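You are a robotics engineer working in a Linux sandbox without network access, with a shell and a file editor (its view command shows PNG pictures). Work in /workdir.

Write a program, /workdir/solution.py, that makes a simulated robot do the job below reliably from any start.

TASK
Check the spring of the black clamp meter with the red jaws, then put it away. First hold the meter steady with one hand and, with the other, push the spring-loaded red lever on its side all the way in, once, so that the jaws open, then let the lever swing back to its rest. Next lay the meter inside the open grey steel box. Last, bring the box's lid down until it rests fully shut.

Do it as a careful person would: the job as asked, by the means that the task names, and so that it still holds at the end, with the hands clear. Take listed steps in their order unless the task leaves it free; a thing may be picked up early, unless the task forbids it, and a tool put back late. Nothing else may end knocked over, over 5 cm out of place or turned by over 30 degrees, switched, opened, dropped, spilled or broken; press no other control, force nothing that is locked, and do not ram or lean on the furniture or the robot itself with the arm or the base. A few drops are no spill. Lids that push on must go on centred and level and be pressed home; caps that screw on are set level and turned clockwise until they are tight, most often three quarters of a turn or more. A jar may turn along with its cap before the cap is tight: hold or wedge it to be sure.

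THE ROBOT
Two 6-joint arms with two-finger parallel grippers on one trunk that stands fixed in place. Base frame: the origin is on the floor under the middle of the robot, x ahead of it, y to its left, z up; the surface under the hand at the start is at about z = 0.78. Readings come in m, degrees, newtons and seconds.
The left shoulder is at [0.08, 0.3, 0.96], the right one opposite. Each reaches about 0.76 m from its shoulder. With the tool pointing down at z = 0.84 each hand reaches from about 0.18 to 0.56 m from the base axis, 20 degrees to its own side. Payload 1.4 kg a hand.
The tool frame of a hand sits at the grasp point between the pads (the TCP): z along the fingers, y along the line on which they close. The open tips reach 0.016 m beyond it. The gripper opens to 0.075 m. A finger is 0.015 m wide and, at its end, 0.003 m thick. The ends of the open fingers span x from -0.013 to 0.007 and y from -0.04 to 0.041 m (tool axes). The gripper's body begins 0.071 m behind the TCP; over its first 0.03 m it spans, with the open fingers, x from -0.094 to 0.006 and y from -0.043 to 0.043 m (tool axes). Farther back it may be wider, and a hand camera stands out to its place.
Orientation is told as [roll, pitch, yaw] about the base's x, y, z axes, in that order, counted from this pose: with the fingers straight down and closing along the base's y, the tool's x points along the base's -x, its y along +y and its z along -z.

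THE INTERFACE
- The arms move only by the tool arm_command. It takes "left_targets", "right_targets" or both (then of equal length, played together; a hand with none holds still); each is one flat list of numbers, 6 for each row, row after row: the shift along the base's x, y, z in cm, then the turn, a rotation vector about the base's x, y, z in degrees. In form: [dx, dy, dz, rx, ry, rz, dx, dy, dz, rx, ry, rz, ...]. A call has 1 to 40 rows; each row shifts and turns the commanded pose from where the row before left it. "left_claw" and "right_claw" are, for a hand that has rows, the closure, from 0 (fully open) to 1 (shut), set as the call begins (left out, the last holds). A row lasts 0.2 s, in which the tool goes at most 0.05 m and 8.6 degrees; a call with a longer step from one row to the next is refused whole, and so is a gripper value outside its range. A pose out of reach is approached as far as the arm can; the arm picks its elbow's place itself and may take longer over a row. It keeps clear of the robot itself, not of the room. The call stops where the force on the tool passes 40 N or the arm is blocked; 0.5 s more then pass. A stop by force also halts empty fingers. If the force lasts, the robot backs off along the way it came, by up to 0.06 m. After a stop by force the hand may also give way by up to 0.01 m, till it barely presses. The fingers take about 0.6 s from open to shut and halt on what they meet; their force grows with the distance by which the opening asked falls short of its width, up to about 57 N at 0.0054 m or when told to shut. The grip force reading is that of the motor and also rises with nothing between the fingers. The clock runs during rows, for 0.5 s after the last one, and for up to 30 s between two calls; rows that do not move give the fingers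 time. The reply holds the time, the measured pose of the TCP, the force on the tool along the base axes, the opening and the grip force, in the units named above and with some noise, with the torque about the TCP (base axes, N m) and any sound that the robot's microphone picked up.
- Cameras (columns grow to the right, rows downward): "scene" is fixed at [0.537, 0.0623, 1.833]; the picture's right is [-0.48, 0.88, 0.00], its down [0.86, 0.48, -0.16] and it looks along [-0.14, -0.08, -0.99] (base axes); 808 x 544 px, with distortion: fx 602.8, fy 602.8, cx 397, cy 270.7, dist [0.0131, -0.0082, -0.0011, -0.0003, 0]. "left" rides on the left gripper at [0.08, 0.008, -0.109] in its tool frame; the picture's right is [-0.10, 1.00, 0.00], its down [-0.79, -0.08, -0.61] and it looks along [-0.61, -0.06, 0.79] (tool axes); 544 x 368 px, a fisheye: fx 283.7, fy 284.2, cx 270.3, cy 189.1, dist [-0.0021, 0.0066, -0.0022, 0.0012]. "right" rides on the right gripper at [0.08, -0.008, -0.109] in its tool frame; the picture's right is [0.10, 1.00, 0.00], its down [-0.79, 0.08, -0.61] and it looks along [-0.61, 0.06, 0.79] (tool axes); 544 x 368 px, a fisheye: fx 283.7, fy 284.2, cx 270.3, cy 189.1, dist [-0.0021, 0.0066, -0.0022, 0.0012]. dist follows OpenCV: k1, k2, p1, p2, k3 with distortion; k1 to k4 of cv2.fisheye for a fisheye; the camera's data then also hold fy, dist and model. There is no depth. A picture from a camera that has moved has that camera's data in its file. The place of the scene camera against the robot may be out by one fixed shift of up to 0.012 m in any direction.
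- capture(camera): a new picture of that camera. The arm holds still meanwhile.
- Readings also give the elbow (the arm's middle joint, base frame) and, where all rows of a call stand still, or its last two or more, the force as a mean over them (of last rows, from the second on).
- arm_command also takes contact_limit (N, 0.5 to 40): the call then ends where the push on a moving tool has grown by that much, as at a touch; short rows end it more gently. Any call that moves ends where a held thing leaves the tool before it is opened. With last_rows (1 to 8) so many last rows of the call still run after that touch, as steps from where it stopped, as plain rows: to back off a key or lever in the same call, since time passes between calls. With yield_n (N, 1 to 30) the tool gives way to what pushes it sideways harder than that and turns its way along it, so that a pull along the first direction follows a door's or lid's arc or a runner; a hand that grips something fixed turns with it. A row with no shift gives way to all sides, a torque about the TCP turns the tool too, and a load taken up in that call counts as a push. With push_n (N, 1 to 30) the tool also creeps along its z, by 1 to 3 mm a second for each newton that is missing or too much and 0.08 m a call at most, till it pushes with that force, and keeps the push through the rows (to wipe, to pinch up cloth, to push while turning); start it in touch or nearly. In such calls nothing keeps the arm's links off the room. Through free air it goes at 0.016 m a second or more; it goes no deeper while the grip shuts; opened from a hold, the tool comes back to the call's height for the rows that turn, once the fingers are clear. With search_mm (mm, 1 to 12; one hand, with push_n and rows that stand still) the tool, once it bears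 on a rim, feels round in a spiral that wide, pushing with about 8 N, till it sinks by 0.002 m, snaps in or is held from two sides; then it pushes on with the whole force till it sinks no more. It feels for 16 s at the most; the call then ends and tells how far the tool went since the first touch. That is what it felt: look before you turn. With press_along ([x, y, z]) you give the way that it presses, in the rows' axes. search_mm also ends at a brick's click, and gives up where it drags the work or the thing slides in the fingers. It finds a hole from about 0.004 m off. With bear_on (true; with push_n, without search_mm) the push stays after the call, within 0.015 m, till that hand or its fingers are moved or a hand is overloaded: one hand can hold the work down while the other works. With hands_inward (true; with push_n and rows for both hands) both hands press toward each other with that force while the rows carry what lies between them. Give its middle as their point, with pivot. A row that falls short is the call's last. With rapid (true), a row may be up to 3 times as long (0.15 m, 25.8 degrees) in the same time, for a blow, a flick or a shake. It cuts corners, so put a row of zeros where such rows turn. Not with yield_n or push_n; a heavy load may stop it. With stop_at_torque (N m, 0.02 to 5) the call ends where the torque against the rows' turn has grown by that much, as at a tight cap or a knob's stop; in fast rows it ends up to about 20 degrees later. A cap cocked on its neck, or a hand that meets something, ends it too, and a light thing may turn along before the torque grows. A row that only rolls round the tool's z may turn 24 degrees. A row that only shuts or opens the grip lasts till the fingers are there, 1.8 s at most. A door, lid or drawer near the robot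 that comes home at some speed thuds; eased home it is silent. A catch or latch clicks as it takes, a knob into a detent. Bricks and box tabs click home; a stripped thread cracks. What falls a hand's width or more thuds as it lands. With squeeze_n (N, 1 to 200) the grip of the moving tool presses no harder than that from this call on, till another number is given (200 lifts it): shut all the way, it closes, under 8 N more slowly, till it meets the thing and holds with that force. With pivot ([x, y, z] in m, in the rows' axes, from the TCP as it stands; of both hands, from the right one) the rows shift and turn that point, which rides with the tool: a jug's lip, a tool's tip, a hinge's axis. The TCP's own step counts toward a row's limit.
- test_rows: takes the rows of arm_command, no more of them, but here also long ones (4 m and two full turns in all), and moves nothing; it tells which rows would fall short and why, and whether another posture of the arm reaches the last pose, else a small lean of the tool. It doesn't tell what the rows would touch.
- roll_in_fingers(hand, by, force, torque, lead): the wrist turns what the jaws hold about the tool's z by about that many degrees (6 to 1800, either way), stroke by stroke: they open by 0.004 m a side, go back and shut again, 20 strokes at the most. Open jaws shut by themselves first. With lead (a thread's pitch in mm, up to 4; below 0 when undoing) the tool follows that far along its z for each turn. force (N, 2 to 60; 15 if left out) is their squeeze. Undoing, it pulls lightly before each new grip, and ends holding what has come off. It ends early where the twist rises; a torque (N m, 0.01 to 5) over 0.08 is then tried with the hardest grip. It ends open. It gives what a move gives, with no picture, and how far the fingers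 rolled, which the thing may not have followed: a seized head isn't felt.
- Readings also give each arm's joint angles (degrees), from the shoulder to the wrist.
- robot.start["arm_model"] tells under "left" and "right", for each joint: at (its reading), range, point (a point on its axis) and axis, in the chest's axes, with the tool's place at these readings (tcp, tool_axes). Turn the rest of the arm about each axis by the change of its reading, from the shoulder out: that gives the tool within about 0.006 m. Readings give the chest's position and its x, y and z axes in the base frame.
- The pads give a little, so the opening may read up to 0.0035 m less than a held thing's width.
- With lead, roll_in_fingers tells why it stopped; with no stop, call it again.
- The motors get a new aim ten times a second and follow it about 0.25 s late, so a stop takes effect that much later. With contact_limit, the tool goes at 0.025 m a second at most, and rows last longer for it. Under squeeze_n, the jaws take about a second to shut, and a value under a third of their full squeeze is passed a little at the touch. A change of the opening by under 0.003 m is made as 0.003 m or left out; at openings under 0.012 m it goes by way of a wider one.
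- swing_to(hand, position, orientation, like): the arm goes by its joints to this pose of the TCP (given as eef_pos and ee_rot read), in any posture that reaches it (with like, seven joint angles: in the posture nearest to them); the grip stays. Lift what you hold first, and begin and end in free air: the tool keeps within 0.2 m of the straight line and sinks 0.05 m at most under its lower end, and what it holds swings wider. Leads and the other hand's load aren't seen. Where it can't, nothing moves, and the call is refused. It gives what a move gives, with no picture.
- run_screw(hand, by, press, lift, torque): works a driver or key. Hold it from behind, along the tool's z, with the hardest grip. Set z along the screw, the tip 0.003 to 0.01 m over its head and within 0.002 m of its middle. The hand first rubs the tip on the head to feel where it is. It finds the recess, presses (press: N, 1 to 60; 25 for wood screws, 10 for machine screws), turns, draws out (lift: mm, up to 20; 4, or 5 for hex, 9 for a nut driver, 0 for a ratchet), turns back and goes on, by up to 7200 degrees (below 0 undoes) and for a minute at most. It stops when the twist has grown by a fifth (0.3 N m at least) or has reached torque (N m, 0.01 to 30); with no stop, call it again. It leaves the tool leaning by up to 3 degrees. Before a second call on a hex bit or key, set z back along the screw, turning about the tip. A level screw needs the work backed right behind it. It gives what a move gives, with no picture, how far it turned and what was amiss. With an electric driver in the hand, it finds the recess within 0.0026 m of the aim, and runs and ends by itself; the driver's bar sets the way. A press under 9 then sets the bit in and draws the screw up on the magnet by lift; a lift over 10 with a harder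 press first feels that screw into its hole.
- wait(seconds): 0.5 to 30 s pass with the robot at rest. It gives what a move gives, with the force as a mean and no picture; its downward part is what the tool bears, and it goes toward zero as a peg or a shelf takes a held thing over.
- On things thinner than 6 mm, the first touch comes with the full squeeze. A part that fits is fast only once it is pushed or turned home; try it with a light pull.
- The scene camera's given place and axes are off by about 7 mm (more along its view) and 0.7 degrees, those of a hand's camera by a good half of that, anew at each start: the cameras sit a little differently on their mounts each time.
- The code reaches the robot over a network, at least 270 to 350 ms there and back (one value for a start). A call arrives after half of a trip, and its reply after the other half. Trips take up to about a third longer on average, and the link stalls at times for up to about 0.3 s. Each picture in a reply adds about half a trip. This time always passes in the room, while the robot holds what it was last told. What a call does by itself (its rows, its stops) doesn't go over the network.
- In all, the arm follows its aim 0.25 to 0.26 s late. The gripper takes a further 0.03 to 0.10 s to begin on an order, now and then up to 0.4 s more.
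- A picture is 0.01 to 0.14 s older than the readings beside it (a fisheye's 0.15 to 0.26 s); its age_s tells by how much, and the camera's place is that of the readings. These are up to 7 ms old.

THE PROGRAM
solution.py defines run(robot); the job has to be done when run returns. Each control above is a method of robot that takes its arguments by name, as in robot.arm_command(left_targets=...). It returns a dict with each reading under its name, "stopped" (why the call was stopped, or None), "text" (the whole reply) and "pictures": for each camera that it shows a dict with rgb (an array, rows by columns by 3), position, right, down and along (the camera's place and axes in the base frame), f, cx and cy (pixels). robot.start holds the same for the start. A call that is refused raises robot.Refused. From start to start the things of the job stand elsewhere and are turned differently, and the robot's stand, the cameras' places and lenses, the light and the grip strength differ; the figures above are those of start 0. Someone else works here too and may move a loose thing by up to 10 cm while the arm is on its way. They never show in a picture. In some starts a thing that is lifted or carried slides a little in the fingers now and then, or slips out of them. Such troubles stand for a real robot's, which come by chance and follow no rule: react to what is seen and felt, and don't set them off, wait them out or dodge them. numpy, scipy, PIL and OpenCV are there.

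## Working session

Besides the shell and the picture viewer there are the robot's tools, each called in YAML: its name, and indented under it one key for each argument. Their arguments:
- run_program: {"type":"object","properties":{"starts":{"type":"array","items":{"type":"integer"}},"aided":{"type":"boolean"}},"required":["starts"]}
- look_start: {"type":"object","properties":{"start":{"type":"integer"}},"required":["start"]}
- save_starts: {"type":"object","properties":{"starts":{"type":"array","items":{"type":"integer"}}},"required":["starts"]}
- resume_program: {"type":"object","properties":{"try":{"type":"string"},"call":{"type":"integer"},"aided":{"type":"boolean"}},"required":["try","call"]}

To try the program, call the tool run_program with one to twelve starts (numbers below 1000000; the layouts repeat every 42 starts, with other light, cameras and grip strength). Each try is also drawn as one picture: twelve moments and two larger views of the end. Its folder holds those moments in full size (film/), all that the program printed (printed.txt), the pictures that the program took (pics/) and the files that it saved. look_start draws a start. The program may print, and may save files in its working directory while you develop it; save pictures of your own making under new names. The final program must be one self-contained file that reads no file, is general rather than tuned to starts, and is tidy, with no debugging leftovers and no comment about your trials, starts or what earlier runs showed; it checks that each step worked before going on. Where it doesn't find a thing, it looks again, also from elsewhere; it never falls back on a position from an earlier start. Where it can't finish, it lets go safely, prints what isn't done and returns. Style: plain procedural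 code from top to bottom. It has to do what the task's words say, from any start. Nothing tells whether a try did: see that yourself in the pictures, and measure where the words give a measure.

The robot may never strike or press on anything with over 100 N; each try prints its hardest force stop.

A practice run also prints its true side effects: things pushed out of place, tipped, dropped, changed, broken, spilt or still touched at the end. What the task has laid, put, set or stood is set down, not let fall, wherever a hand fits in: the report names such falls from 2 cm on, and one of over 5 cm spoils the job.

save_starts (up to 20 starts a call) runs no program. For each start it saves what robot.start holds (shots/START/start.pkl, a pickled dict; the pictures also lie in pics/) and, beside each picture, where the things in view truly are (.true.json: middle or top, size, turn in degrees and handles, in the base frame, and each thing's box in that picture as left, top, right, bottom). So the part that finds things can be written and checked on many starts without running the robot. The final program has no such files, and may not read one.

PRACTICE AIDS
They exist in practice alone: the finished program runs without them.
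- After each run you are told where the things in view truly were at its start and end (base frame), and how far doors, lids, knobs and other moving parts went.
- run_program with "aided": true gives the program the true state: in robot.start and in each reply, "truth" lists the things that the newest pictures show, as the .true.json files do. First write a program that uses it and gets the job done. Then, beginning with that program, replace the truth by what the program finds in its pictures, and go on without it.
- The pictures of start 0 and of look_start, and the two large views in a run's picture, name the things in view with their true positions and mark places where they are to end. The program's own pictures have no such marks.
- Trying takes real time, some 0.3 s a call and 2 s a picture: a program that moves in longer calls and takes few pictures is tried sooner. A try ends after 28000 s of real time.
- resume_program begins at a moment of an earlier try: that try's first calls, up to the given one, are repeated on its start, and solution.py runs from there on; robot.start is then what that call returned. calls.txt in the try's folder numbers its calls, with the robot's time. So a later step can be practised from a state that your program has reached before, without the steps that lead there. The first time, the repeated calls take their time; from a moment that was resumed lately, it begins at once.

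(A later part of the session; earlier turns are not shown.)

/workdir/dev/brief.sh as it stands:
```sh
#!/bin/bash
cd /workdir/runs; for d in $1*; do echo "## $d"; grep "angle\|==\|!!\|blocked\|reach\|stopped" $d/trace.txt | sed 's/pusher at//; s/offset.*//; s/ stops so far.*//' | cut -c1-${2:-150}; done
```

```bash
cd /workdir/dev; ls ../runs | tail -30; cat ../runs/039_start6/trace.txt | tail -60
```

```text
036_start31
036_start38
037_start17
037_start25
037_start28
037_start31
037_start34
037_start38
038_start14
038_start2
038_start21
038_start23
038_start26
038_start35
038_start39
038_start5
038_start59
038_start8
039_start10
039_start11
039_start12
039_start13
039_start15
039_start16
039_start18
039_start4
039_start6
039_start7
039_start81
039_start9
  fit 94 meter 0.89/144 a0.0 mv16 n1
95 t197 l 2  [ 364.  -130.3  817.5] F [-2.6  2.5  1.4] gap 75.0 
96 t199 l 1  [ 364.  -130.3  817.3] F [-3.5  2.9  0.9] gap 59.7 
97 cap left lever -0.0 lid 105.0 M (359 -71 795 y104) 0 B (409 216 780 y-34) 0
  fit 97 meter 0.86/134 a0.0 mv22 n1
  load [-39.    0.    6.2] tilt 0.1
98 t201 l 4  [ 359.1 -123.   821.1] F [-0.5  0.4 -5.9] gap 59.7 
99 t203 l 4  [ 362.8 -128.9  838.7] F [ 1.8 -1.9 -5.4] gap 59.7 
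100 cap left lever -0.0 lid 105.0 M (358 -70 815 y104) 1 B (409 216 780 y-34) 0
  fit 100 meter 0.85/132 a0.0 mv20 n1
  load [-38.9   0.    6.2] tilt 1.0
101 t209 l 19  [431.  176.2 896. ] F [ 0.   0.  -0.3] gap 59.7 
102 t210 l 2  [431.3 174.5 890.5] F [-1.9  1.2 -2.3] gap 59.7 
103 cap left lever -0.0 lid 105.0 M (393 198 871 y155) 1 B (409 216 780 y-34) 0
  fit 103 meter 0.71/135 a-0.0 mv22 n1
  load [-38.7   0.1   6.3] tilt 0.2
104 cap left lever -0.0 lid 105.0 M (393 198 871 y155) 1 B (409 216 780 y-34) 0
  adopt left offset [ 10.7 -23.5 -14.9] twist [-1.5  5.3  1.9] mount 1.00
  fit 104 box 0.93/113 a105.0 mv54 n1
105 t213 l 4  [443.7 193.8 891.8] F [-4.  -0.3 -3.7] gap 59.7 
106 cap left lever -0.0 lid 105.0 M (404 214 873 y156) 0 B (409 216 780 y-34) 0
  adopt left offset [  9.5 -26.2 -14.2] twist [-0.9  5.4  1.6] mount 1.00
  fit 106 box 0.99/86 a105.0 mv27 n1
107 t216 l 10  [445.5 194.9 833. ] F [-0.3 -0.3 -1.6] gap 59.7 
108 t219 l 8  [445.7 194.6 817. ] F [-0.8 -1.   4.9] gap 59.7 
109 t220 l 1  [451.  193.8 817.8] F [-0.7 -0.2  1.6] gap 74.7 
110 t223 l 8  [452.6 193.6 887.8] F [-0.2 -1.1 -2.7] gap 74.7 
111 t226 l 9  [436.1 161.7 982.1] F [ 0.5  0.3 -2.2] gap 74.7 
112 t232 l 25  [239.1 554.  949.7] F [-0.5  0.5 -2. ] gap 74.7 
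113 cap scene lever -0.0 lid 105.0 M (407 216 799 y155) 0 B (409 216 780 y-34) 0
  fit 113 box 0.81/232 a105.0 mv68 n1
  survey missing [] edge 0.316 (420 184 799 y156) (418 185 780 y-33)
114 cap scene lever -0.0 lid 105.0 M (407 216 799 y155) 0 B (409 216 780 y-34) 0
  fit 114 meter 0.77/207 a-0.0 mv55 n1
  survey missing [] edge 0.316 (418 186 799 y157) (418 185 780 y-33)
== lid ('left', 1, 12)
115 t239 l 21  [ 393.3  396.9 1052.4] F [-5.8 -4.5 -5.6] gap 74.7 
116 cap left lever -0.0 lid 105.0 M (407 216 799 y155) 0 B (409 216 780 y-34) 0
  adopt left offset [  5.8 -40.5  -8.5] twist [ 2.4  3.5 -1.2] mount 1.00
  fit 116 box 0.89/245 a105.0 mv122 n1
117 t242 l 4  [ 403.2  402.7 1037.8] F [4.8 2.7 3.1] gap 74.7 
118 cap left lever -0.0 lid 105.0 M (407 216 799 y155) 0 B (409 216 780 y-34) 0
  adopt left offset [  8.  -42.  -13.2] twist [ 3.1  3.5 -1.3] mount 1.00
  fit 118 box 0.86/194 a105.0 mv95 n1
119 t244 l 2  [ 401.5  405.9 1039.6] F [2.5 0.1 0.9] gap 74.7 
120 t247 l 12  [423.2 384.7 990.3] F [-0.6  0.2  2.1] gap 74.7 
121 t252 l 22  [313.1 229.1 900.1] F [-1.3 -1.2  0. ] gap 75.0 
122 cap left lever -0.0 lid 15.6 M (407 216 799 y155) 0 B (409 216 780 y-34) 0
  fit 122 box 0.53/149 a20.4 mv69 n3
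  lidangle 20.4 true 15.6 offset [  8.  -42.  -13.2]
123 t255 l 3  [315.3 231.7 904.3] F [-2.1  2.5 -4.8] gap 75.0 
124 t259 l 15  [288.7 192.8 912.9] F [ 0.8  5.1 -2.8] gap 75.0 
125 cap left lever -0.0 lid 14.4 M (407 216 799 y155) 0 B (409 216 780 y-34) 0
  fit 125 box 0.44/188 a-0.3 mv46 n3
  lidangle -0.3 true 14.4 offset [  8.  -42.  -13.2]
126 t262 l 9  [264.8 138.6 999.1] F [ 1.2  3.5 -1.1] gap 74.7 heard: click
127 t268 l 24  [237.  554.5 947.1] F [-1.1 -4.3 -2.8] gap 74.7 
128 cap scene lever -0.0 lid -0.0 M (407 216 799 y155) 0 B (409 216 780 y-34) 0
  fit 128 box 0.75/158 a0.0 mv65 n2
  survey missing [] edge 0.316 (418 186 799 y157) (418 187 780 y-33)
```

```bash
cd /workdir/dev; cat parts/70_robot.py
```

```text
# ---------------------------------------------------------------- moving
# Each hand keeps how far it is turned off its reading (twist), its commanded pose (aim), how far that is set ahead
# against friction (lead), its joint angles before it began to press (slack), and the poses, in its own frame, of the
# meter in its fingers (load) and of its camera (mount).

link = {"robot": None, "reading": None, "doubt": None, "click": False}
hands = {hand: {"twist": np.zeros(3), "lead": np.zeros(6), "aim": np.eye(4), "slack": None, "load": None, "mount": None,
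                "mount_match": 0.0} for hand in HANDS}
# Friction keeps each joint at least this many degrees behind its aim, so the aim is set ahead by as much.
JOINT_LAG = np.array([0.15, 0.55, 0.35, 0.22, 0.22, 0.15])
PARK = np.array([-55.0, 0, 112, 48, 90, 0])


class Setback(Exception):
    """A step did not work; the hands let go and the job is taken up again from what is seen."""


def reading(hand, name):
    return link["reading"][f"{hand}_{name}"]


def read_tool(hand):
    turn = Rotation.from_euler("xyz", reading(hand, "ee_rot"), degrees=True).as_matrix()
    return pose(turn, reading(hand, "eef_pos") + offsets[hand]) @ DOWN


def tool(hand):
    return read_tool(hand) @ spin(*hands[hand]["twist"])


def aim(hand):
    return shift(*offsets[hand]) @ hands[hand]["aim"]


def reset_aim(hand):
    hands[hand].update(aim=shift(*-offsets[hand]) @ read_tool(hand), lead=np.zeros(6), slack=None)


def bend_of(hand):
    """By how many degrees each joint is behind its aim."""
    return joints_for(hand, aim(hand)) - joints_for(hand, read_tool(hand))


def as_read(hand, T):
    """The reading at which the tool is truly at T. The turn is made good only as far as the joints allow."""
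    options = T @ spin(*np.outer(-hands[hand]["twist"], np.linspace(1, 0, 5)))
    room = joint_room(joints_for(hand, options) + [0, 0, 4, 0, 0, 0])
    return options[np.argmax(np.minimum(room, 0))]


def arm_now(hand):
    return body_balls(hand, np.delete(reading(hand, "joint angles"), 2), hand_balls(reading(hand, "finger_gap")))


def command(rows, **claw):
    """Plays each hand's rows. Gives the hands that fell short of a row, which ends the call, and raises at a stop."""
    targets = {f"{hand}_targets": [float(v) for v in np.ravel(rows[hand])] for hand in rows}
    link["reading"] = reply = link["robot"].arm_command(**targets, **claw)
    link["click"] |= "click" in str(reply.get("heard"))
    if reply["stopped"]:
        for hand in HANDS:
            reset_aim(hand)
        raise Setback(f"the robot stopped ({reply['stopped']})")
    short = re.findall(r"(left|right) hand out of reach.*?row (\d+).*?short by ([\d.]+) m", reply["text"])
    played = {hand: np.array(rows[hand][:int(short[0][1]) if short else None]) for hand in rows}
    for hand, _, missing in short:
        played[hand][-1] *= max(1 - 100 * float(missing) / (np.linalg.norm(played[hand][-1, :3]) + 1e-6), 0)
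    for hand, state in ((hand, hands[hand]) for hand in rows):
        for row in played[hand]:
            state["aim"] = pose((spin(*row[3:]) @ state["aim"])[:3, :3], state["aim"][:3, 3] + row[:3] / 100)
    return [hand for hand, _, _ in short]


def rows_along(way):
    return np.c_[100 * np.diff(way[:, :3, 3], axis=0), spin_of(way[1:] @ inverse(way[:-1]))]


def glide(hand, poses, step):
    """Moves the tool through the poses, easing in and out, by at most step in a row."""
    way = [read_tool(hand)]
    for T in poses:
        way += list(line(way[-1], as_read(hand, T), 0.01, 3))
    effort = np.cumsum([0] + [max(np.divide(apart(A, B), (step, 5.5))) + 1e-9 for A, B in zip(way, way[1:])])
    pace = np.array([1 / 3])
    while pace.sum() < effort[-1]:
        k = np.arange(len(pace) + 1) + 1
        pace = np.minimum(np.minimum(k, k[::-1]) / 3, 1)
    marks = np.cumsum(np.r_[0, pace]) * effort[-1] / pace.sum()
    q = np.stack([np.interp(marks, effort, joint) for joint in joints_for(hand, np.array(way)).T], 1)
    lead = [hands[hand]["lead"]]
    for change in np.diff(q, axis=0):
        lead.append(np.clip(lead[-1] + 3 * change, -JOINT_LAG, JOINT_LAG))
    aims = np.clip(q + lead - lead[0] + bend_of(hand), JOINT_LOW - [0, 0, 10, 0, 0, 0], JOINT_HIGH)
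    hands[hand]["lead"], rows = lead[-1], rows_along(np.array([aim(hand), *arm_at(hand, aims[1:])[0]]))
    for first in range(0, len(rows), 40):
        if command({hand: rows[first:first + 40]}):
            reset_aim(hand)
            raise Setback(f"the {hand} hand cannot reach that far")


def try_glide(hand, poses, step):
    try:
        glide(hand, poses, step)
    except Setback as trouble:
        print("Note:", trouble)
        return False
    return True


def move(hand, T, within=0.003):
    """Moves the tool straight to T and takes up the lag of the soft joints."""
    for _ in range(3):
        if not near(read_tool(hand), as_read(hand, T), within, 500 * within):
            glide(hand, [T], 0.012)


def brace(hand):
    """Notes and gives the joint angles at which the hand presses on nothing, before it begins to."""
    hands[hand]["slack"] = joints_for(hand, aim(hand))
    return hands[hand]["slack"]


def press(*stages):
    """Takes the aims of braced hands through the stages. A stage gives each hand's joint angles.

    If one hand can go no farther, the other goes on alone.
    """
    braced = [hand for hand in stages[0] if hands[hand]["slack"] is not None]
    while braced:
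        q = [np.array([joints_for(hand, aim(hand)) for hand in braced])]
        for stage in stages:
            goal = np.clip([stage[hand] for hand in braced], JOINT_LOW, JOINT_HIGH)
            q += list(np.linspace(q[-1], goal, 2 + min(int(abs(goal - q[-1]).max() / 1.5), 14))[1:])
        short = command({hand: rows_along(arm_at(hand, way)[0]) for hand, way in zip(braced, np.swapaxes(q, 0, 1))})
        braced, stages = [hand for hand in braced if short and hand not in short], stages[-1:]


def ease(hand):
    press({hand: hands[hand]["slack"]})
    hands[hand]["slack"] = None


def moving_balls(hand):
    balls, load = hand_balls(reading(hand, "finger_gap")), hands[hand]["load"]
    return balls if load is None else np.vstack([balls, place_balls(load, METER_BALLS)])


def travel(hand, T, within=0.004):
    """Moves the tool to T round all that is in the way."""
    empty = hands[hand]["load"] is None
    way = route(hand, tool(hand), T, moving_balls(hand), obstacles(empty), arm_now(OTHER[hand])[::2], not empty)
    if way is None:
        raise Setback(f"the {hand} hand has no free way")
    glide(hand, way, 0.03 if empty else 0.022)
    move(hand, T, within)


def set_fingers(hand, closure):
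    if abs(reading(hand, "finger_gap") - OPEN * (1 - closure)) > 0.002:
        command({hand: np.zeros((1, 6))}, **{f"{hand}_claw": closure})


def park(hand):
    """Takes the empty hand away from the things and out of the scene camera's way."""
    T = arm_at(hand, PARK)[0]
    if not near(tool(hand), T, 0.06, 20):
        if min(clearance(arm_now(hand), obstacles(True)), lowest(arm_now(hand)) - TABLE - 0.02) < 0.035:
            out = way_out(hand, tool(hand), moving_balls(hand), obstacles(True), arm_now(OTHER[hand])[::2])
            try_glide(hand, [out], 0.015)
        travel(hand, T, within=0.04)
    set_fingers(hand, 0)


# ---------------------------------------------------------------- looking

MODELS = {"meter": (METER, METER), "box": (BOX, BOX_CLOSE)}


def given_camera(picture):
    axes = np.array([picture["right"], picture["down"], picture["along"]]).T
    return pose(Rotation.from_matrix(axes).as_matrix(), picture["position"])


def find_mount(hand, picture):
    """Works out from the outline of the open fingers where the hand's camera truly sits."""
    if hands[hand]["mount_match"] < 0.9 and reading(hand, "finger_gap") > 0.07:
        view = make_view(picture, shift(*offsets[hand]) @ given_camera(picture), np.zeros((0, 4)))
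        found = locate(view, fingers_model(reading(hand, "finger_gap")), read_tool(hand), 0,
                       (0.003, 0.003, 0.006, 0.2, 0.2, 0.2, 0.1), view["camera"], span=8)
        if found["match"] >= hands[hand]["mount_match"]:
            hands[hand].update(mount=inverse(found["pose"]) @ view["camera"], mount_match=found["match"])


def look(camera, past_load=False):
    """A new view from that camera. With past_load, the meter in its fingers counts as part of the robot."""
    picture = link["robot"].capture(camera=camera)["pictures"][camera]
    balls = [arm_now(hand) + [0, 0, 0, 0.012 if camera == "scene" else 0.003] for hand in HANDS if hand != camera]
    if camera == "scene":
        return make_view(picture, given_camera(picture), np.vstack(balls))
    find_mount(camera, picture)
    own = [finger_balls(reading(camera, "finger_gap")), PALM_BALLS]
    if past_load and hands[camera]["load"] is not None:
        own.append(place_balls(hands[camera]["load"], METER_BALLS + [0, 0, 0, 0.004]))
    balls.append(place_balls(tool(camera), np.vstack(own) + [0, 0, 0, 0.002]))
    return make_view(picture, tool(camera) @ hands[camera]["mount"], np.vstack(balls))


def best_of(fits):
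    return max(fits, key=lambda found: found["score"])


def in_box(T):
    return bool(np.all(abs((inverse(world["box"]) @ T)[:2, 3]) < BOX_BASE[1][:2]))


def resting(name, T):
    """The pose put level at the height at which the thing rests there."""
    if name == "box":
        return levelled(T, TABLE)
    return levelled(T, METER_Z + 0.004 * (world["box"] is not None and in_box(T)))


def survey(names, camera="scene"):
    """Looks over the bench. Gives the names of the things that were not seen; they stay where they were last seen."""
    def fit_at(T, angle):
        tilt = 1 if camera == "scene" else 4
        return locate(view, MODELS[name][camera != "scene"], resting(name, T), angle,
                      (0.01, 0.01, 0.004 * tilt, tilt, tilt, 5, 0.1), span=8)

    view, missing = look(camera), []
    middle, half = shift(0.48, 0, METER_Z), (0.24, 0.46)
    if camera == "scene":
        world["edge"] = bench_edge(view)
    for name in names:
        angles = (0, LID_OPEN) if name == "box" and world["lid moved"] else (LID_OPEN * (name == "box"),)
        fits = [fit_at(world[name], angle) for angle in angles if world[name] is not None]
        if not fits or best_of(fits)["match"] < 0.7:
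            if name == "box":
                fits += [fit_at(T, LID_OPEN) for T in search_box(view, middle, half, LID_OPEN)]
            else:
                fits += [fit_at(T, 0) for T in search_meter(view, middle, half, range(0, 360, 8))]
        found = best_of(each for each in fits if not world["lid moved"] or each["angle"] < 45 or each["moving"] > 25)
        if found["match"] > 0.55 and found["points"] > 80:
            world[name] = resting(name, found["pose"])
            if name == "box":
                world["lid"] = found["angle"]
        else:
            missing.append(name)
    return missing


def find(name):
    """Looks for the thing with the scene camera and, failing that, with the hands' cameras from above the bench."""
    if not survey([name]):
        return
    spots = [(world["edge"] + 0.15, y, TABLE) for y in (-0.25, 0.25, 0)]
    blocks = obstacles(True) + [(shift(0, 0, TABLE), (world["edge"], -1, 0), (1, 1, 0.25 * (world["box"] is None)))]
    for point in ([] if world[name] is None else [world[name][:3, 3]]) + spots:
        hand = "left" if point[1] > 0 else "right"
        T = vantage(hand, hands[hand]["mount"], point, PARK, blocks)
        if T is not None:
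            travel(hand, T, within=0.03)
            missing = survey([name], hand)
            park(hand)
            if not missing:
                return
    raise Setback(f"the {name} is not to be seen")


def hand_error(hand, name, seen):
    """The offset and the twist of the hand that make the thing, which its camera sees so, lie where it is known to."""
    true_tool = world[name] @ inverse(seen) @ tool(hand)
    return offsets[hand] + (true_tool - tool(hand))[:3, 3], spin_of(inverse(read_tool(hand)) @ true_tool)


def adopt(hand, offset, twist):
    offsets[hand], hands[hand]["twist"] = offset, twist
    if not hands[OTHER[hand]]["twist"].any():
        offsets[OTHER[hand]] = offset * [1, 1, 0]


def spot(hand, name, held=False):
    """Looks at a resting thing with the hand's camera, to learn exactly how the hand stands to it.

    A large surprise means that either the thing was moved or the hand is far off; the next survey tells which.
    """
    def fit_at(T):
        return locate(view, MODELS[name][1], T, world["lid"] * (name == "box"), (0.008, 0.008, 0.006, 3, 3, 4, 0.1),
                      shift(*tool(hand)[:3, 3]), span=12)

    view = look(hand, past_load=True)
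    found = fit_at(world[name])
    if found["match"] < 0.7 and name == "meter" and not held:
        found = best_of([found, *map(fit_at, search_meter(view, world[name], (0.06, 0.06), range(0, 360, 8)))])
    if found["match"] < {"meter": 0.5, "box": 0.3}[name] or found["points"] < 40:
        raise Setback(f"the {hand} hand does not see the {name}")
    offset, twist = hand_error(hand, name, found["pose"])
    if np.linalg.norm(offset) > 0.06 or np.linalg.norm(twist) > 11:
        raise Setback(f"the {name} is not where it was")
    if np.linalg.norm((offset - offsets[hand])[:2]) > 0.022 and not held:
        link["doubt"] = name, world[name], (hand, offset, twist)
        raise Setback(f"the {name} is not where it was expected")
    adopt(hand, offset, twist)


def settle_doubt():
    if link["doubt"]:
        name, before, error = link["doubt"]
        if near(world[name], before, 0.006, 3):
            adopt(*error)
    link["doubt"] = None


def gripping(hand):
    return abs(reading(hand, "finger_gap") - HELD_GAP) < 0.006 and reading(hand, "grasp_force") > 8


def check_load(hand):
    """Measures how the meter lies in the fingers."""
    if not gripping(hand):
        raise Setback("the meter is not between the fingers")
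    found = locate(look(hand), METER, tool(hand) @ hands[hand]["load"], 0, (0.008, 0.002, 0.006, 4, 8, 2, 0.1),
                   tool(hand), span=12)
    if found["match"] > 0.5:
        hands[hand]["load"] = inverse(tool(hand)) @ found["pose"]


def lever_angle(holder):
    """How far the lever and the jaw on it stand from their rest, by the camera that shows them best; else nan."""
    fits, held = [], tool(holder) @ hands[holder]["load"]
    for camera, T in ((OTHER[holder], world["meter"]), (holder, held), ("scene", held)):
        view = look(camera)
        fits.append(best_of(locate(view, METER, T, angle, (0.004, 0.004, 0.003, 1.5, 1.5, 2, 5), span=8)
                            for angle in (0, 12, 24)))
    found = max(fits, key=lambda found: found["moving"] * found["match"])
    return found["angle"] if found["moving"] > 8 and found["match"] > 0.45 else np.nan


def lid_angle(hand):
    """How far the lid that was let down still stands open, as the hand beside it sees it.

    The look also tells how the hand stands to the box now.
    """
    view = look(hand)
    found = best_of(locate(view, BOX_CLOSE, world["box"], angle, (0.008, 0.008, 0.008, 2, 2, 2, 3),
                           shift(*tool(hand)[:3, 3]), span=12) for angle in (0, 8, 16))
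    if found["match"] > 0.6:
        offsets[hand] = hand_error(hand, "box", found["pose"])[0]
    return found["angle"]
```

```bash
cd /workdir/dev; cat parts/65_lid_plans.py; cat parts/30_things.py; cat pics.py; python pics.py 039_start6 118 122 125 128
```

```text
# ---------------------------------------------------------------- planning the way of the lid
# The open fingers go round the lid's edge: one tips it forward, the other takes its weight and lets it down.

LID_ANGLES = (96, 88, 79, 70, 60, 50, 40, 30, 21, 12)
LID_ENTRY, LID_EXIT = 0.06, 0.05
# Places on the lid's lower edge, in the shut box's frame: z points into the lid and y up.
LID_EDGES = ([shift(x, -0.083, 0.054) @ spin(0, 0, 180) @ spin(90, 0, 0) for x in (-0.085, 0, 0.085)]
             + [shift(0.124 * side, y, 0.054) @ spin(0, 0, -90 * side) @ spin(90, 0, 0)
                for side in (-1, 1) for y in (-0.05, -0.02)])


def lid_holds(edge, flip):
    """Poses of the tool, in the shut box's frame, in which the lid rests on one finger, and the cost of each.

    The second cost counts while the other finger has to push the lid.
    """
    dip, skew, twist, depth = grid(range(-24, 49, 12), range(-60, 61, 15), (-24, -12, 0, 12, 24), (0.028, 0.04, 0.054))
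    T = (edge @ spin(dip, 0, 0) @ spin(0, skew, 0) @ spin(0, 0, twist + 90 - 90 * flip)
         @ shift(0.003, flip * OPEN / 2, depth - TIP))
    fingers, lid = finger_balls(OPEN), [(np.eye(4), *block) for block in (BOX_LID, LID_HANDLE)]
    lower = fingers[:, 1] * flip < 0
    for _ in range(2):
        T = shift(0, 0, clearance(place_balls(T, fingers[lower]), lid)) @ T
    tips = place(T, [(0, -flip * OPEN / 2, TIP), (0, flip * OPEN / 2, TIP)])
    radius = np.linalg.norm((tips - BOX["hinge"][0])[..., 1:], axis=-1)
    overlap = np.minimum(BOX["hinge"][0][1] - BOX_LID[0][1] - radius, BOX_LID[1][0] - abs(tips[..., 0]))
    cost = (2 * want(overlap[:, 0], 0.013, 0.025)
            + 2 * want(clearance(place_balls(T, fingers[~lower]), lid), 0.006, 0.02)
            + 2 * want(clearance(place_balls(T, np.vstack([PALM_BALLS, CAMERA_BALLS])), lid), 0.012, 0.03)
            + (twist / 50) ** 2)
    good = np.isfinite(cost)
    return T[good], cost[good], 2 * want(overlap[good, 1], 0.013, 0.028)


def lid_way(hand, edge, holds, cost, pushing):
    """The cost of the best way of this hand through these holds, and its poses from entry to exit."""
    box, room = world["box"], room_blocks() + [(world["box"], *BOX_BASE)]
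    total, stages, best = np.zeros(1), [], (np.inf, None)
    for angle in LID_ANGLES:
        lid = box @ hinged(BOX, angle)
        T, here = lid @ holds, cost + (pushing if 55 < angle < 90 else 0)
        if stages:
            cosine = (T[:, :3, :3].reshape(-1, 9) @ stages[-1][0][:, :3, :3].reshape(-1, 9).T - 1) / 2
            ways = total + np.where(cosine > np.cos(np.radians(21)), 8 * (1 - cosine), np.inf)
            before, here = ways.argmin(1), here + ways.min(1)
        else:
            before = np.zeros(len(T), int)
            entry = T @ shift(0, 0, np.linspace(0, -LID_ENTRY, 3))[:, None]
            here = here + 2 * reach_cost(hand, entry, hand_balls(OPEN), lid_blocks(LID_OPEN), 0.009, 0.024).max(0)
        go = np.flatnonzero(np.isfinite(here))
        here[go] += reach_cost(hand, T[go], hand_balls(OPEN), room, 0.005, 0.015)
        go = np.flatnonzero(np.isfinite(here))
        behind = body_balls(hand, joints_for(hand, T[go]), CAMERA_BALLS)
        here[go] += want(clearance(behind, lid_blocks(angle) + lid_blocks(min(angle + 15, LID_OPEN))), 0.012, 0.04)
        go = np.flatnonzero(np.isfinite(here))
        if not len(go):
            break
        total = here[go]
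        stages.append((T[go], before[go]))
        if angle < 55:
            exits = shift(*-LID_EXIT * (lid @ edge)[:3, 2]) @ T[go]
            ends = total + reach_cost(hand, exits, hand_balls(OPEN), room, 0.005, 0.015) + 0.8 * angle
            if ends.min() < best[0]:
                k = ends.argmin()
                way = [exits[k]]
                for poses, earlier in reversed(stages):
                    way, k = [poses[k]] + way, earlier[k]
                best = ends.min(), [way[0] @ shift(0, 0, -LID_ENTRY)] + way
    return best


def plan_lid():
    """The hand that lets the lid down, the number of its way and the tool's poses in the box's frame; or None."""
    plans, ways = [], [(edge, flip) for edge in LID_EDGES for flip in (-1, 1)]
    shunned = worry(world["box"][None], "lid", len(ways))[:, 0]
    for number, (edge, flip) in enumerate(ways):
        holds = lid_holds(edge, flip)
        for k, hand in enumerate(HANDS):
            cost, way = lid_way(hand, edge, *holds)
            plans.append((cost + 3 * shunned[k, number], hand, number, way))
    _, hand, number, way = min(plans, key=lambda plan: plan[0])
    return None if way is None else (hand, number, inverse(world["box"]) @ np.array(way))


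# ---------------------------------------------------------------- the things
# A model holds the edges that a camera can see, the blocks that hide them and the hinge of its moving part.
# A row of edges is: point, direction, the normals of the two faces that meet there, radius, colour, moves.

RED, BRIGHT, DARK, STEEL, ANY = range(5)
NONE = (0, 0, 0)


def edges_along(points, colour, radius=0.0, face=NONE, other_face=NONE, moves=False, step=0.003):
    rows = []
    for a, b in zip(np.array(points[:-1], float), np.array(points[1:], float)):
        n = max(1, round(np.linalg.norm(b - a) / step))
        rows += [np.r_[a + (b - a) * (k + 0.5) / n, unit(b - a), face, other_face, radius, colour, moves]
                 for k in range(n)]
    return np.array(rows)


def edges_of_body(low, high, radius, colour, moves=False, step=0.004):
    """The rounded edges round the top of a block and up its corners. Those at its foot are lost in shadow."""
    (x0, y0, z0), (x1, y1, z1) = np.add(low, radius), np.subtract(high, radius)
    corners, rows = np.array([(x0, y0, z1), (x1, y0, z1), (x1, y1, z1), (x0, y1, z1)]), []
    for a, b in zip(corners, np.roll(corners, -1, 0)):
        along = unit(b - a)
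        rows += [edges_along([a, b], colour, radius, np.cross(along, UP), UP, moves, step),
                 edges_along([(a[0], a[1], z0), a], colour, radius, np.cross(along, UP), -along, moves, step)]
    return np.vstack(rows)


def edges_of_rim(low, high, z, colour, other_face=NONE, moves=False, step=0.003, corner=0.0):
    corners = np.array([(low[0], low[1], z), (high[0], low[1], z), (high[0], high[1], z), (low[0], high[1], z)])
    rows = []
    for a, b in zip(corners, np.roll(corners, -1, 0)):
        along = unit(b - a)
        rows.append(edges_along([a + corner * along, b - corner * along], colour, 0, np.cross(along, UP), other_face,
                                moves, step))
    return np.vstack(rows)


def tube(points, radius, moves):
    end = np.array(points[-1])
    along = unit(end - points[-2])
    across = np.cross(along, UP) * radius * 0.7
    return np.vstack([edges_along(points, RED, radius, moves=moves),
                      edges_along([end - across, end + across], RED, face=along, moves=moves, step=0.002)])


# The meter's frame: origin in its middle, x toward the jaws, the lever on the side of -y.
METER_BODY = (-0.0872, -0.0298, -0.015), (0.0283, 0.0298, 0.015)
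METER_DIAL = (-0.0706, -0.0207, 0.0153), (-0.0292, 0.0207, 0.0153)
JAW = np.array([(0.029, 0.0212, 0), (0.0418, 0.0251, 0), (0.0558, 0.0268, 0), (0.0688, 0.0236, 0),
                (0.0773, 0.0168, 0), (0.083, 0.0055, 0)])
LEVER = np.array([(0.0172, -0.0322, 0), (0.0131, -0.0367, 0), (-0.0116, -0.044, 0)])
JAW_RADIUS, LEVER_RADIUS, LEVER_TRAVEL = 0.0057, 0.0042, 24.0
METER_Z = TABLE + 0.015
METER = {
    "edges": np.vstack([edges_of_body(*METER_BODY, 0.007, DARK), edges_of_rim(*METER_DIAL, 0.0153, BRIGHT),
                        tube(JAW, JAW_RADIUS, False), tube(JAW * [1, -1, 1], JAW_RADIUS, True),
                        tube(LEVER, LEVER_RADIUS, True)]),
    "blocks": [(*METER_BODY, False)],
    "hinge": ((0.0252, -0.0222, 0), (0, 0, -1)),
}

# The box's frame: origin under its middle, x along the hinge, y toward it. The lid is given shut.
# Its outer walls mirror the bench, so the rims are the edges to go by.
BOX_BASE = (-0.124, -0.083, 0), (0.124, 0.083, 0.053)
BOX_LID = (-0.124, -0.083, 0.054), (0.124, 0.083, 0.078)
LID_OPEN = 105.0


def box_edges():
    (x, y, rim), top = np.abs(BOX_LID[0]), BOX_LID[1][2]
    lid_sides = [edges_along([(side * x, -y, rim), (side * x, -y, top)], STEEL, face=(side, 0, 0), moves=True,
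                             step=0.006) for side in (-1, 1)]
    lid_sides += [edges_along([(side * x, 0.004 - y, rim), (side * x, y - 0.004, rim)], STEEL, face=(side, 0, 0),
                              moves=True, step=0.006) for side in (-1, 1)]
    lid_front = [edges_along([(0.005 - x, -y, z), (x - 0.005, -y, z)], STEEL, face=(0, -1, 0),
                             other_face=(0, 0, up), moves=True, step=0.006) for z, up in ((rim, -1), (top, 1))]
    return np.vstack([edges_of_rim(*BOX_BASE, BOX_BASE[1][2], STEEL, step=0.006, corner=0.005)] + lid_sides + lid_front)


BOX = {"edges": box_edges(), "blocks": [(*BOX_BASE, False), (*BOX_LID, True)],
       "hinge": ((0, 0.086, 0.054), (-1, 0, 0))}
# From a hand the box also shows against the room, where it may be the lighter or the darker.
BOX_CLOSE = dict(BOX, edges=np.vstack([
    edges_of_rim(*BOX_BASE, BOX_BASE[1][2], ANY, step=0.005, corner=0.005),
    edges_of_rim(*BOX_LID, BOX_LID[0][2], ANY, -UP, True, 0.005, 0.005),
    edges_of_body(np.subtract(BOX_LID[0], (0, 0, 0.006)), BOX_LID[1], 0.006, ANY, True, 0.005)]))

# A finger's outer edge, inner edge and end as the hand's own camera sees them, counted from its pad.
FINGER_OUTER = np.array([(0.007, 0.0027, 0.0122), (0.007, 0.0046, 0), (0.007, 0.007, -0.013),
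                         (0.007, 0.0137, -0.029), (0.007, 0.0204, -0.044)])
FINGER_INNER = np.array([(0.004, 0.0001, 0.015), (-0.007, 0.0003, 0.015), (-0.02, 0.0006, 0), (-0.04, 0.0012, -0.027)])
FINGER_END = np.array([(0.007, 0.0008, 0.0143), (0.007, 0.0023, 0.0143)])


def fingers_model(gap):
    edges = []
    for side in (-1, 1):
        outer, inner, end = ((p + [0, gap / 2, 0]) * [1, side, 1] for p in (FINGER_OUTER, FINGER_INNER, FINGER_END))
        edges += [edges_along(outer, DARK, face=(0, side, 0)), edges_along(inner, DARK, face=(0, -side, 0)),
                  edges_along(end, DARK, face=UP, step=0.0003)]
    return {"edges": np.vstack(edges), "blocks": [], "hinge": (NONE, UP)}


def hinged(model, angle):
    """The pose of the model's moving part at this angle, in the model's frame."""
    point, axis = model["hinge"]
    return shift(*point) @ spin(*(np.multiply(angle, a) for a in axis)) @ inverse(shift(*point))


"""pics.py RUN n[:x0,y0,x1,y1] ... raw captures, brightened"""
from show import *
L={e['n']:e for e in get(sys.argv[1])};ims=[]
for a in sys.argv[2:]:
    n,_,c=a.partition(':');e=L[int(n)]
    im=e['reply']['pictures'][e['kw']['camera']]['rgb'][:,:,::-1].copy()
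    if c: x0,y0,x1,y1=map(int,c.split(','));im=im[y0:y1,x0:x1]
    im=cv2.resize(np.uint8(255*(im/255.)**0.6),(544,368),interpolation=cv2.INTER_CUBIC)
    cv2.putText(im,'%s lever %s lid %s'%(n,e['truth'].get('lever'),e['truth'].get('lid')),(5,360),0,0.6,(255,255,0),1,cv2.LINE_AA);ims.append(im)
sheet(ims,min(3,len(ims)))
```

View /workdir/view/c1.png

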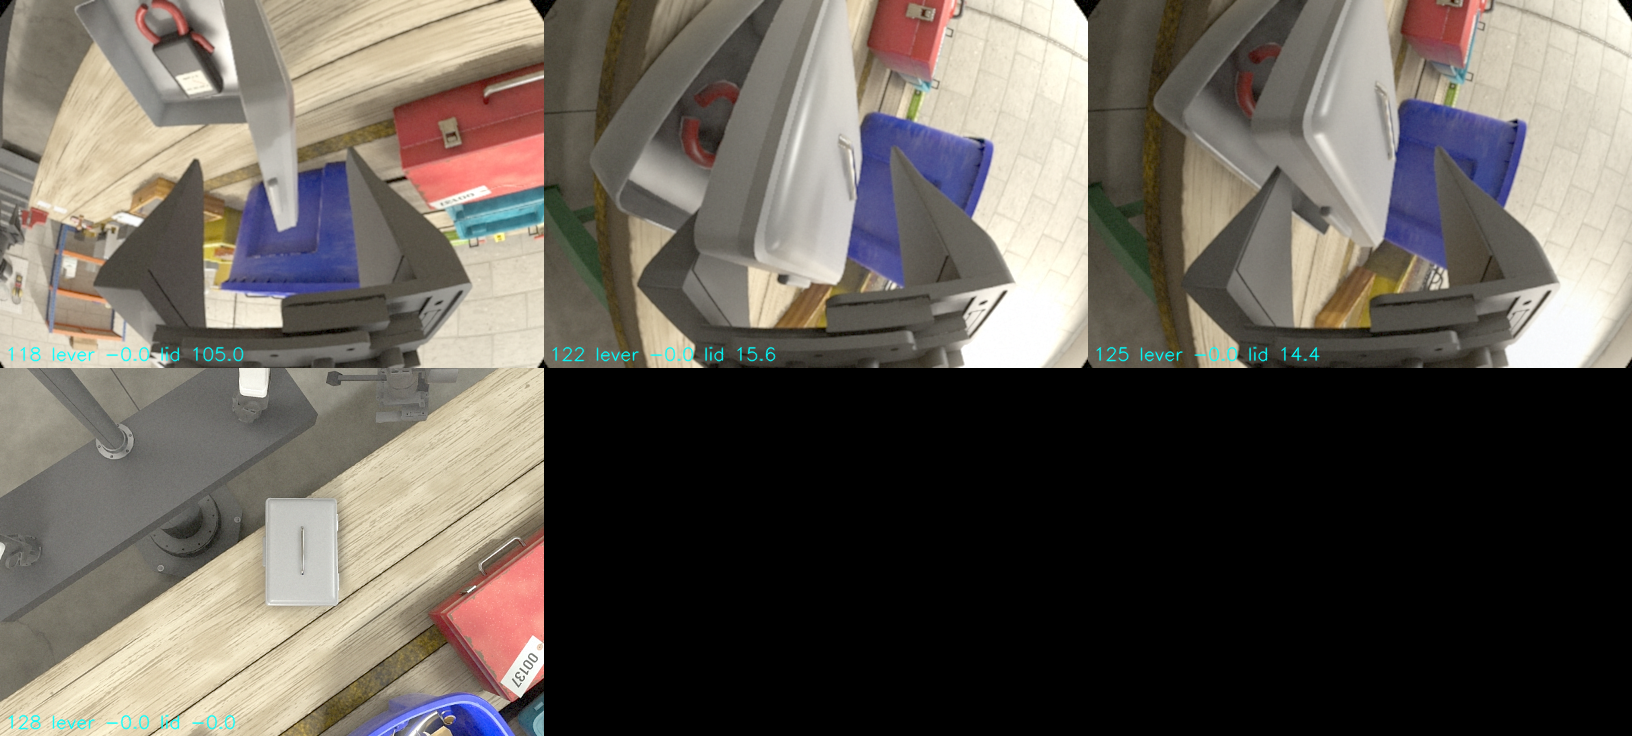

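```bash
cd /workdir/runs; for r in 03[5-9]_start*; do echo -n "$r: "; awk '/== lid/{f=1} f' $r/trace.txt | grep -E "lidangle|click|thud|fit .* box .* n3" | sed -e 's/offset.*//' -e 's/.*heard: /HEARD /' -e 's/  fit [0-9]* box //' -e 's/ mv.*//' -e 's/  lidangle [-0-9.]* //' | tr '\n' '|'; echo; done
```

```text
035_start24: 
036_start17: HEARD click|0.89/110 a-0.7|true -0.0|
036_start24: HEARD click|0.64/172 a-0.5|true -0.0|
036_start28: HEARD click|0.64/102 a1.5|true -0.0|
036_start3: HEARD click|0.75/98 a-0.6|true -0.0|
036_start31: 0.83/145 a6.7|true 4.3|0.75/140 a4.4|true 2.7|HEARD click stops so far: 1|
036_start38: 
037_start17: 0.79/101 a4.8|true 4.4 |HEARD click stops so far: 1|
037_start25: 0.57/110 a7.2|true 6.9 |HEARD click|
037_start28: 0.76/107 a8.9|true 8.3 |HEARD click|
037_start31: 0.77/125 a7.4|true 6.9 |HEARD click stops so far: 1, the hardest at 40 N|
037_start34: 0.92/163 a8.8|true 9.2 |HEARD click|
037_start38: 0.91/107 a9.9|true 10.8 |HEARD click|
038_start14: 0.62/114 a9.5|true 5.7 |HEARD click|
038_start2: 0.85/117 a7.9|true 8.7 |HEARD click|
038_start21: 0.90/108 a4.7|true 4.2 |HEARD click|
038_start23: 0.71/90 a7.2|true 6.9 |HEARD click|
038_start26: 0.83/117 a4.4|true 4.5 |HEARD click|
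038_start35: 0.78/117 a5.0|true 4.7 |HEARD click|
038_start39: 0.85/166 a9.5|true 9.9 |HEARD click|
038_start5: 0.87/105 a3.2|true 3.5 |HEARD click|
038_start59: 0.87/103 a5.1|true 4.7 |HEARD click|
038_start8: 0.89/100 a8.0|true 8.4 |HEARD click|
039_start10: 0.86/122 a6.1|true 5.8 |HEARD click|
039_start11: 0.68/123 a12.3|true 9.5 |HEARD click|
039_start12: 0.78/116 a6.7|true 5.5 |HEARD click|
039_start13: 0.88/112 a5.7|true 6.1 |HEARD click|
039_start15: 0.88/148 a8.2|true 9.0 |HEARD click|
039_start16: 0.86/104 a6.9|true 7.4 |HEARD click|
039_start18: 0.87/108 a4.6|true 4.5 |HEARD click|
039_start4: 0.88/132 a9.8|true 10.3 |HEARD click|
039_start6: 0.53/149 a20.4|true 15.6 |0.44/188 a-0.3|true 14.4 |HEARD click|
039_start7: 0.96/102 a3.2|true 3.8 |HEARD click|
039_start81: 0.94/147 a12.2|true 12.7 |HEARD click|
039_start9: 0.83/101 a6.4|true 5.6 |HEARD click|awk: fatal: cannot open file `035_start24/trace.txt' for reading: No such file or directory
```

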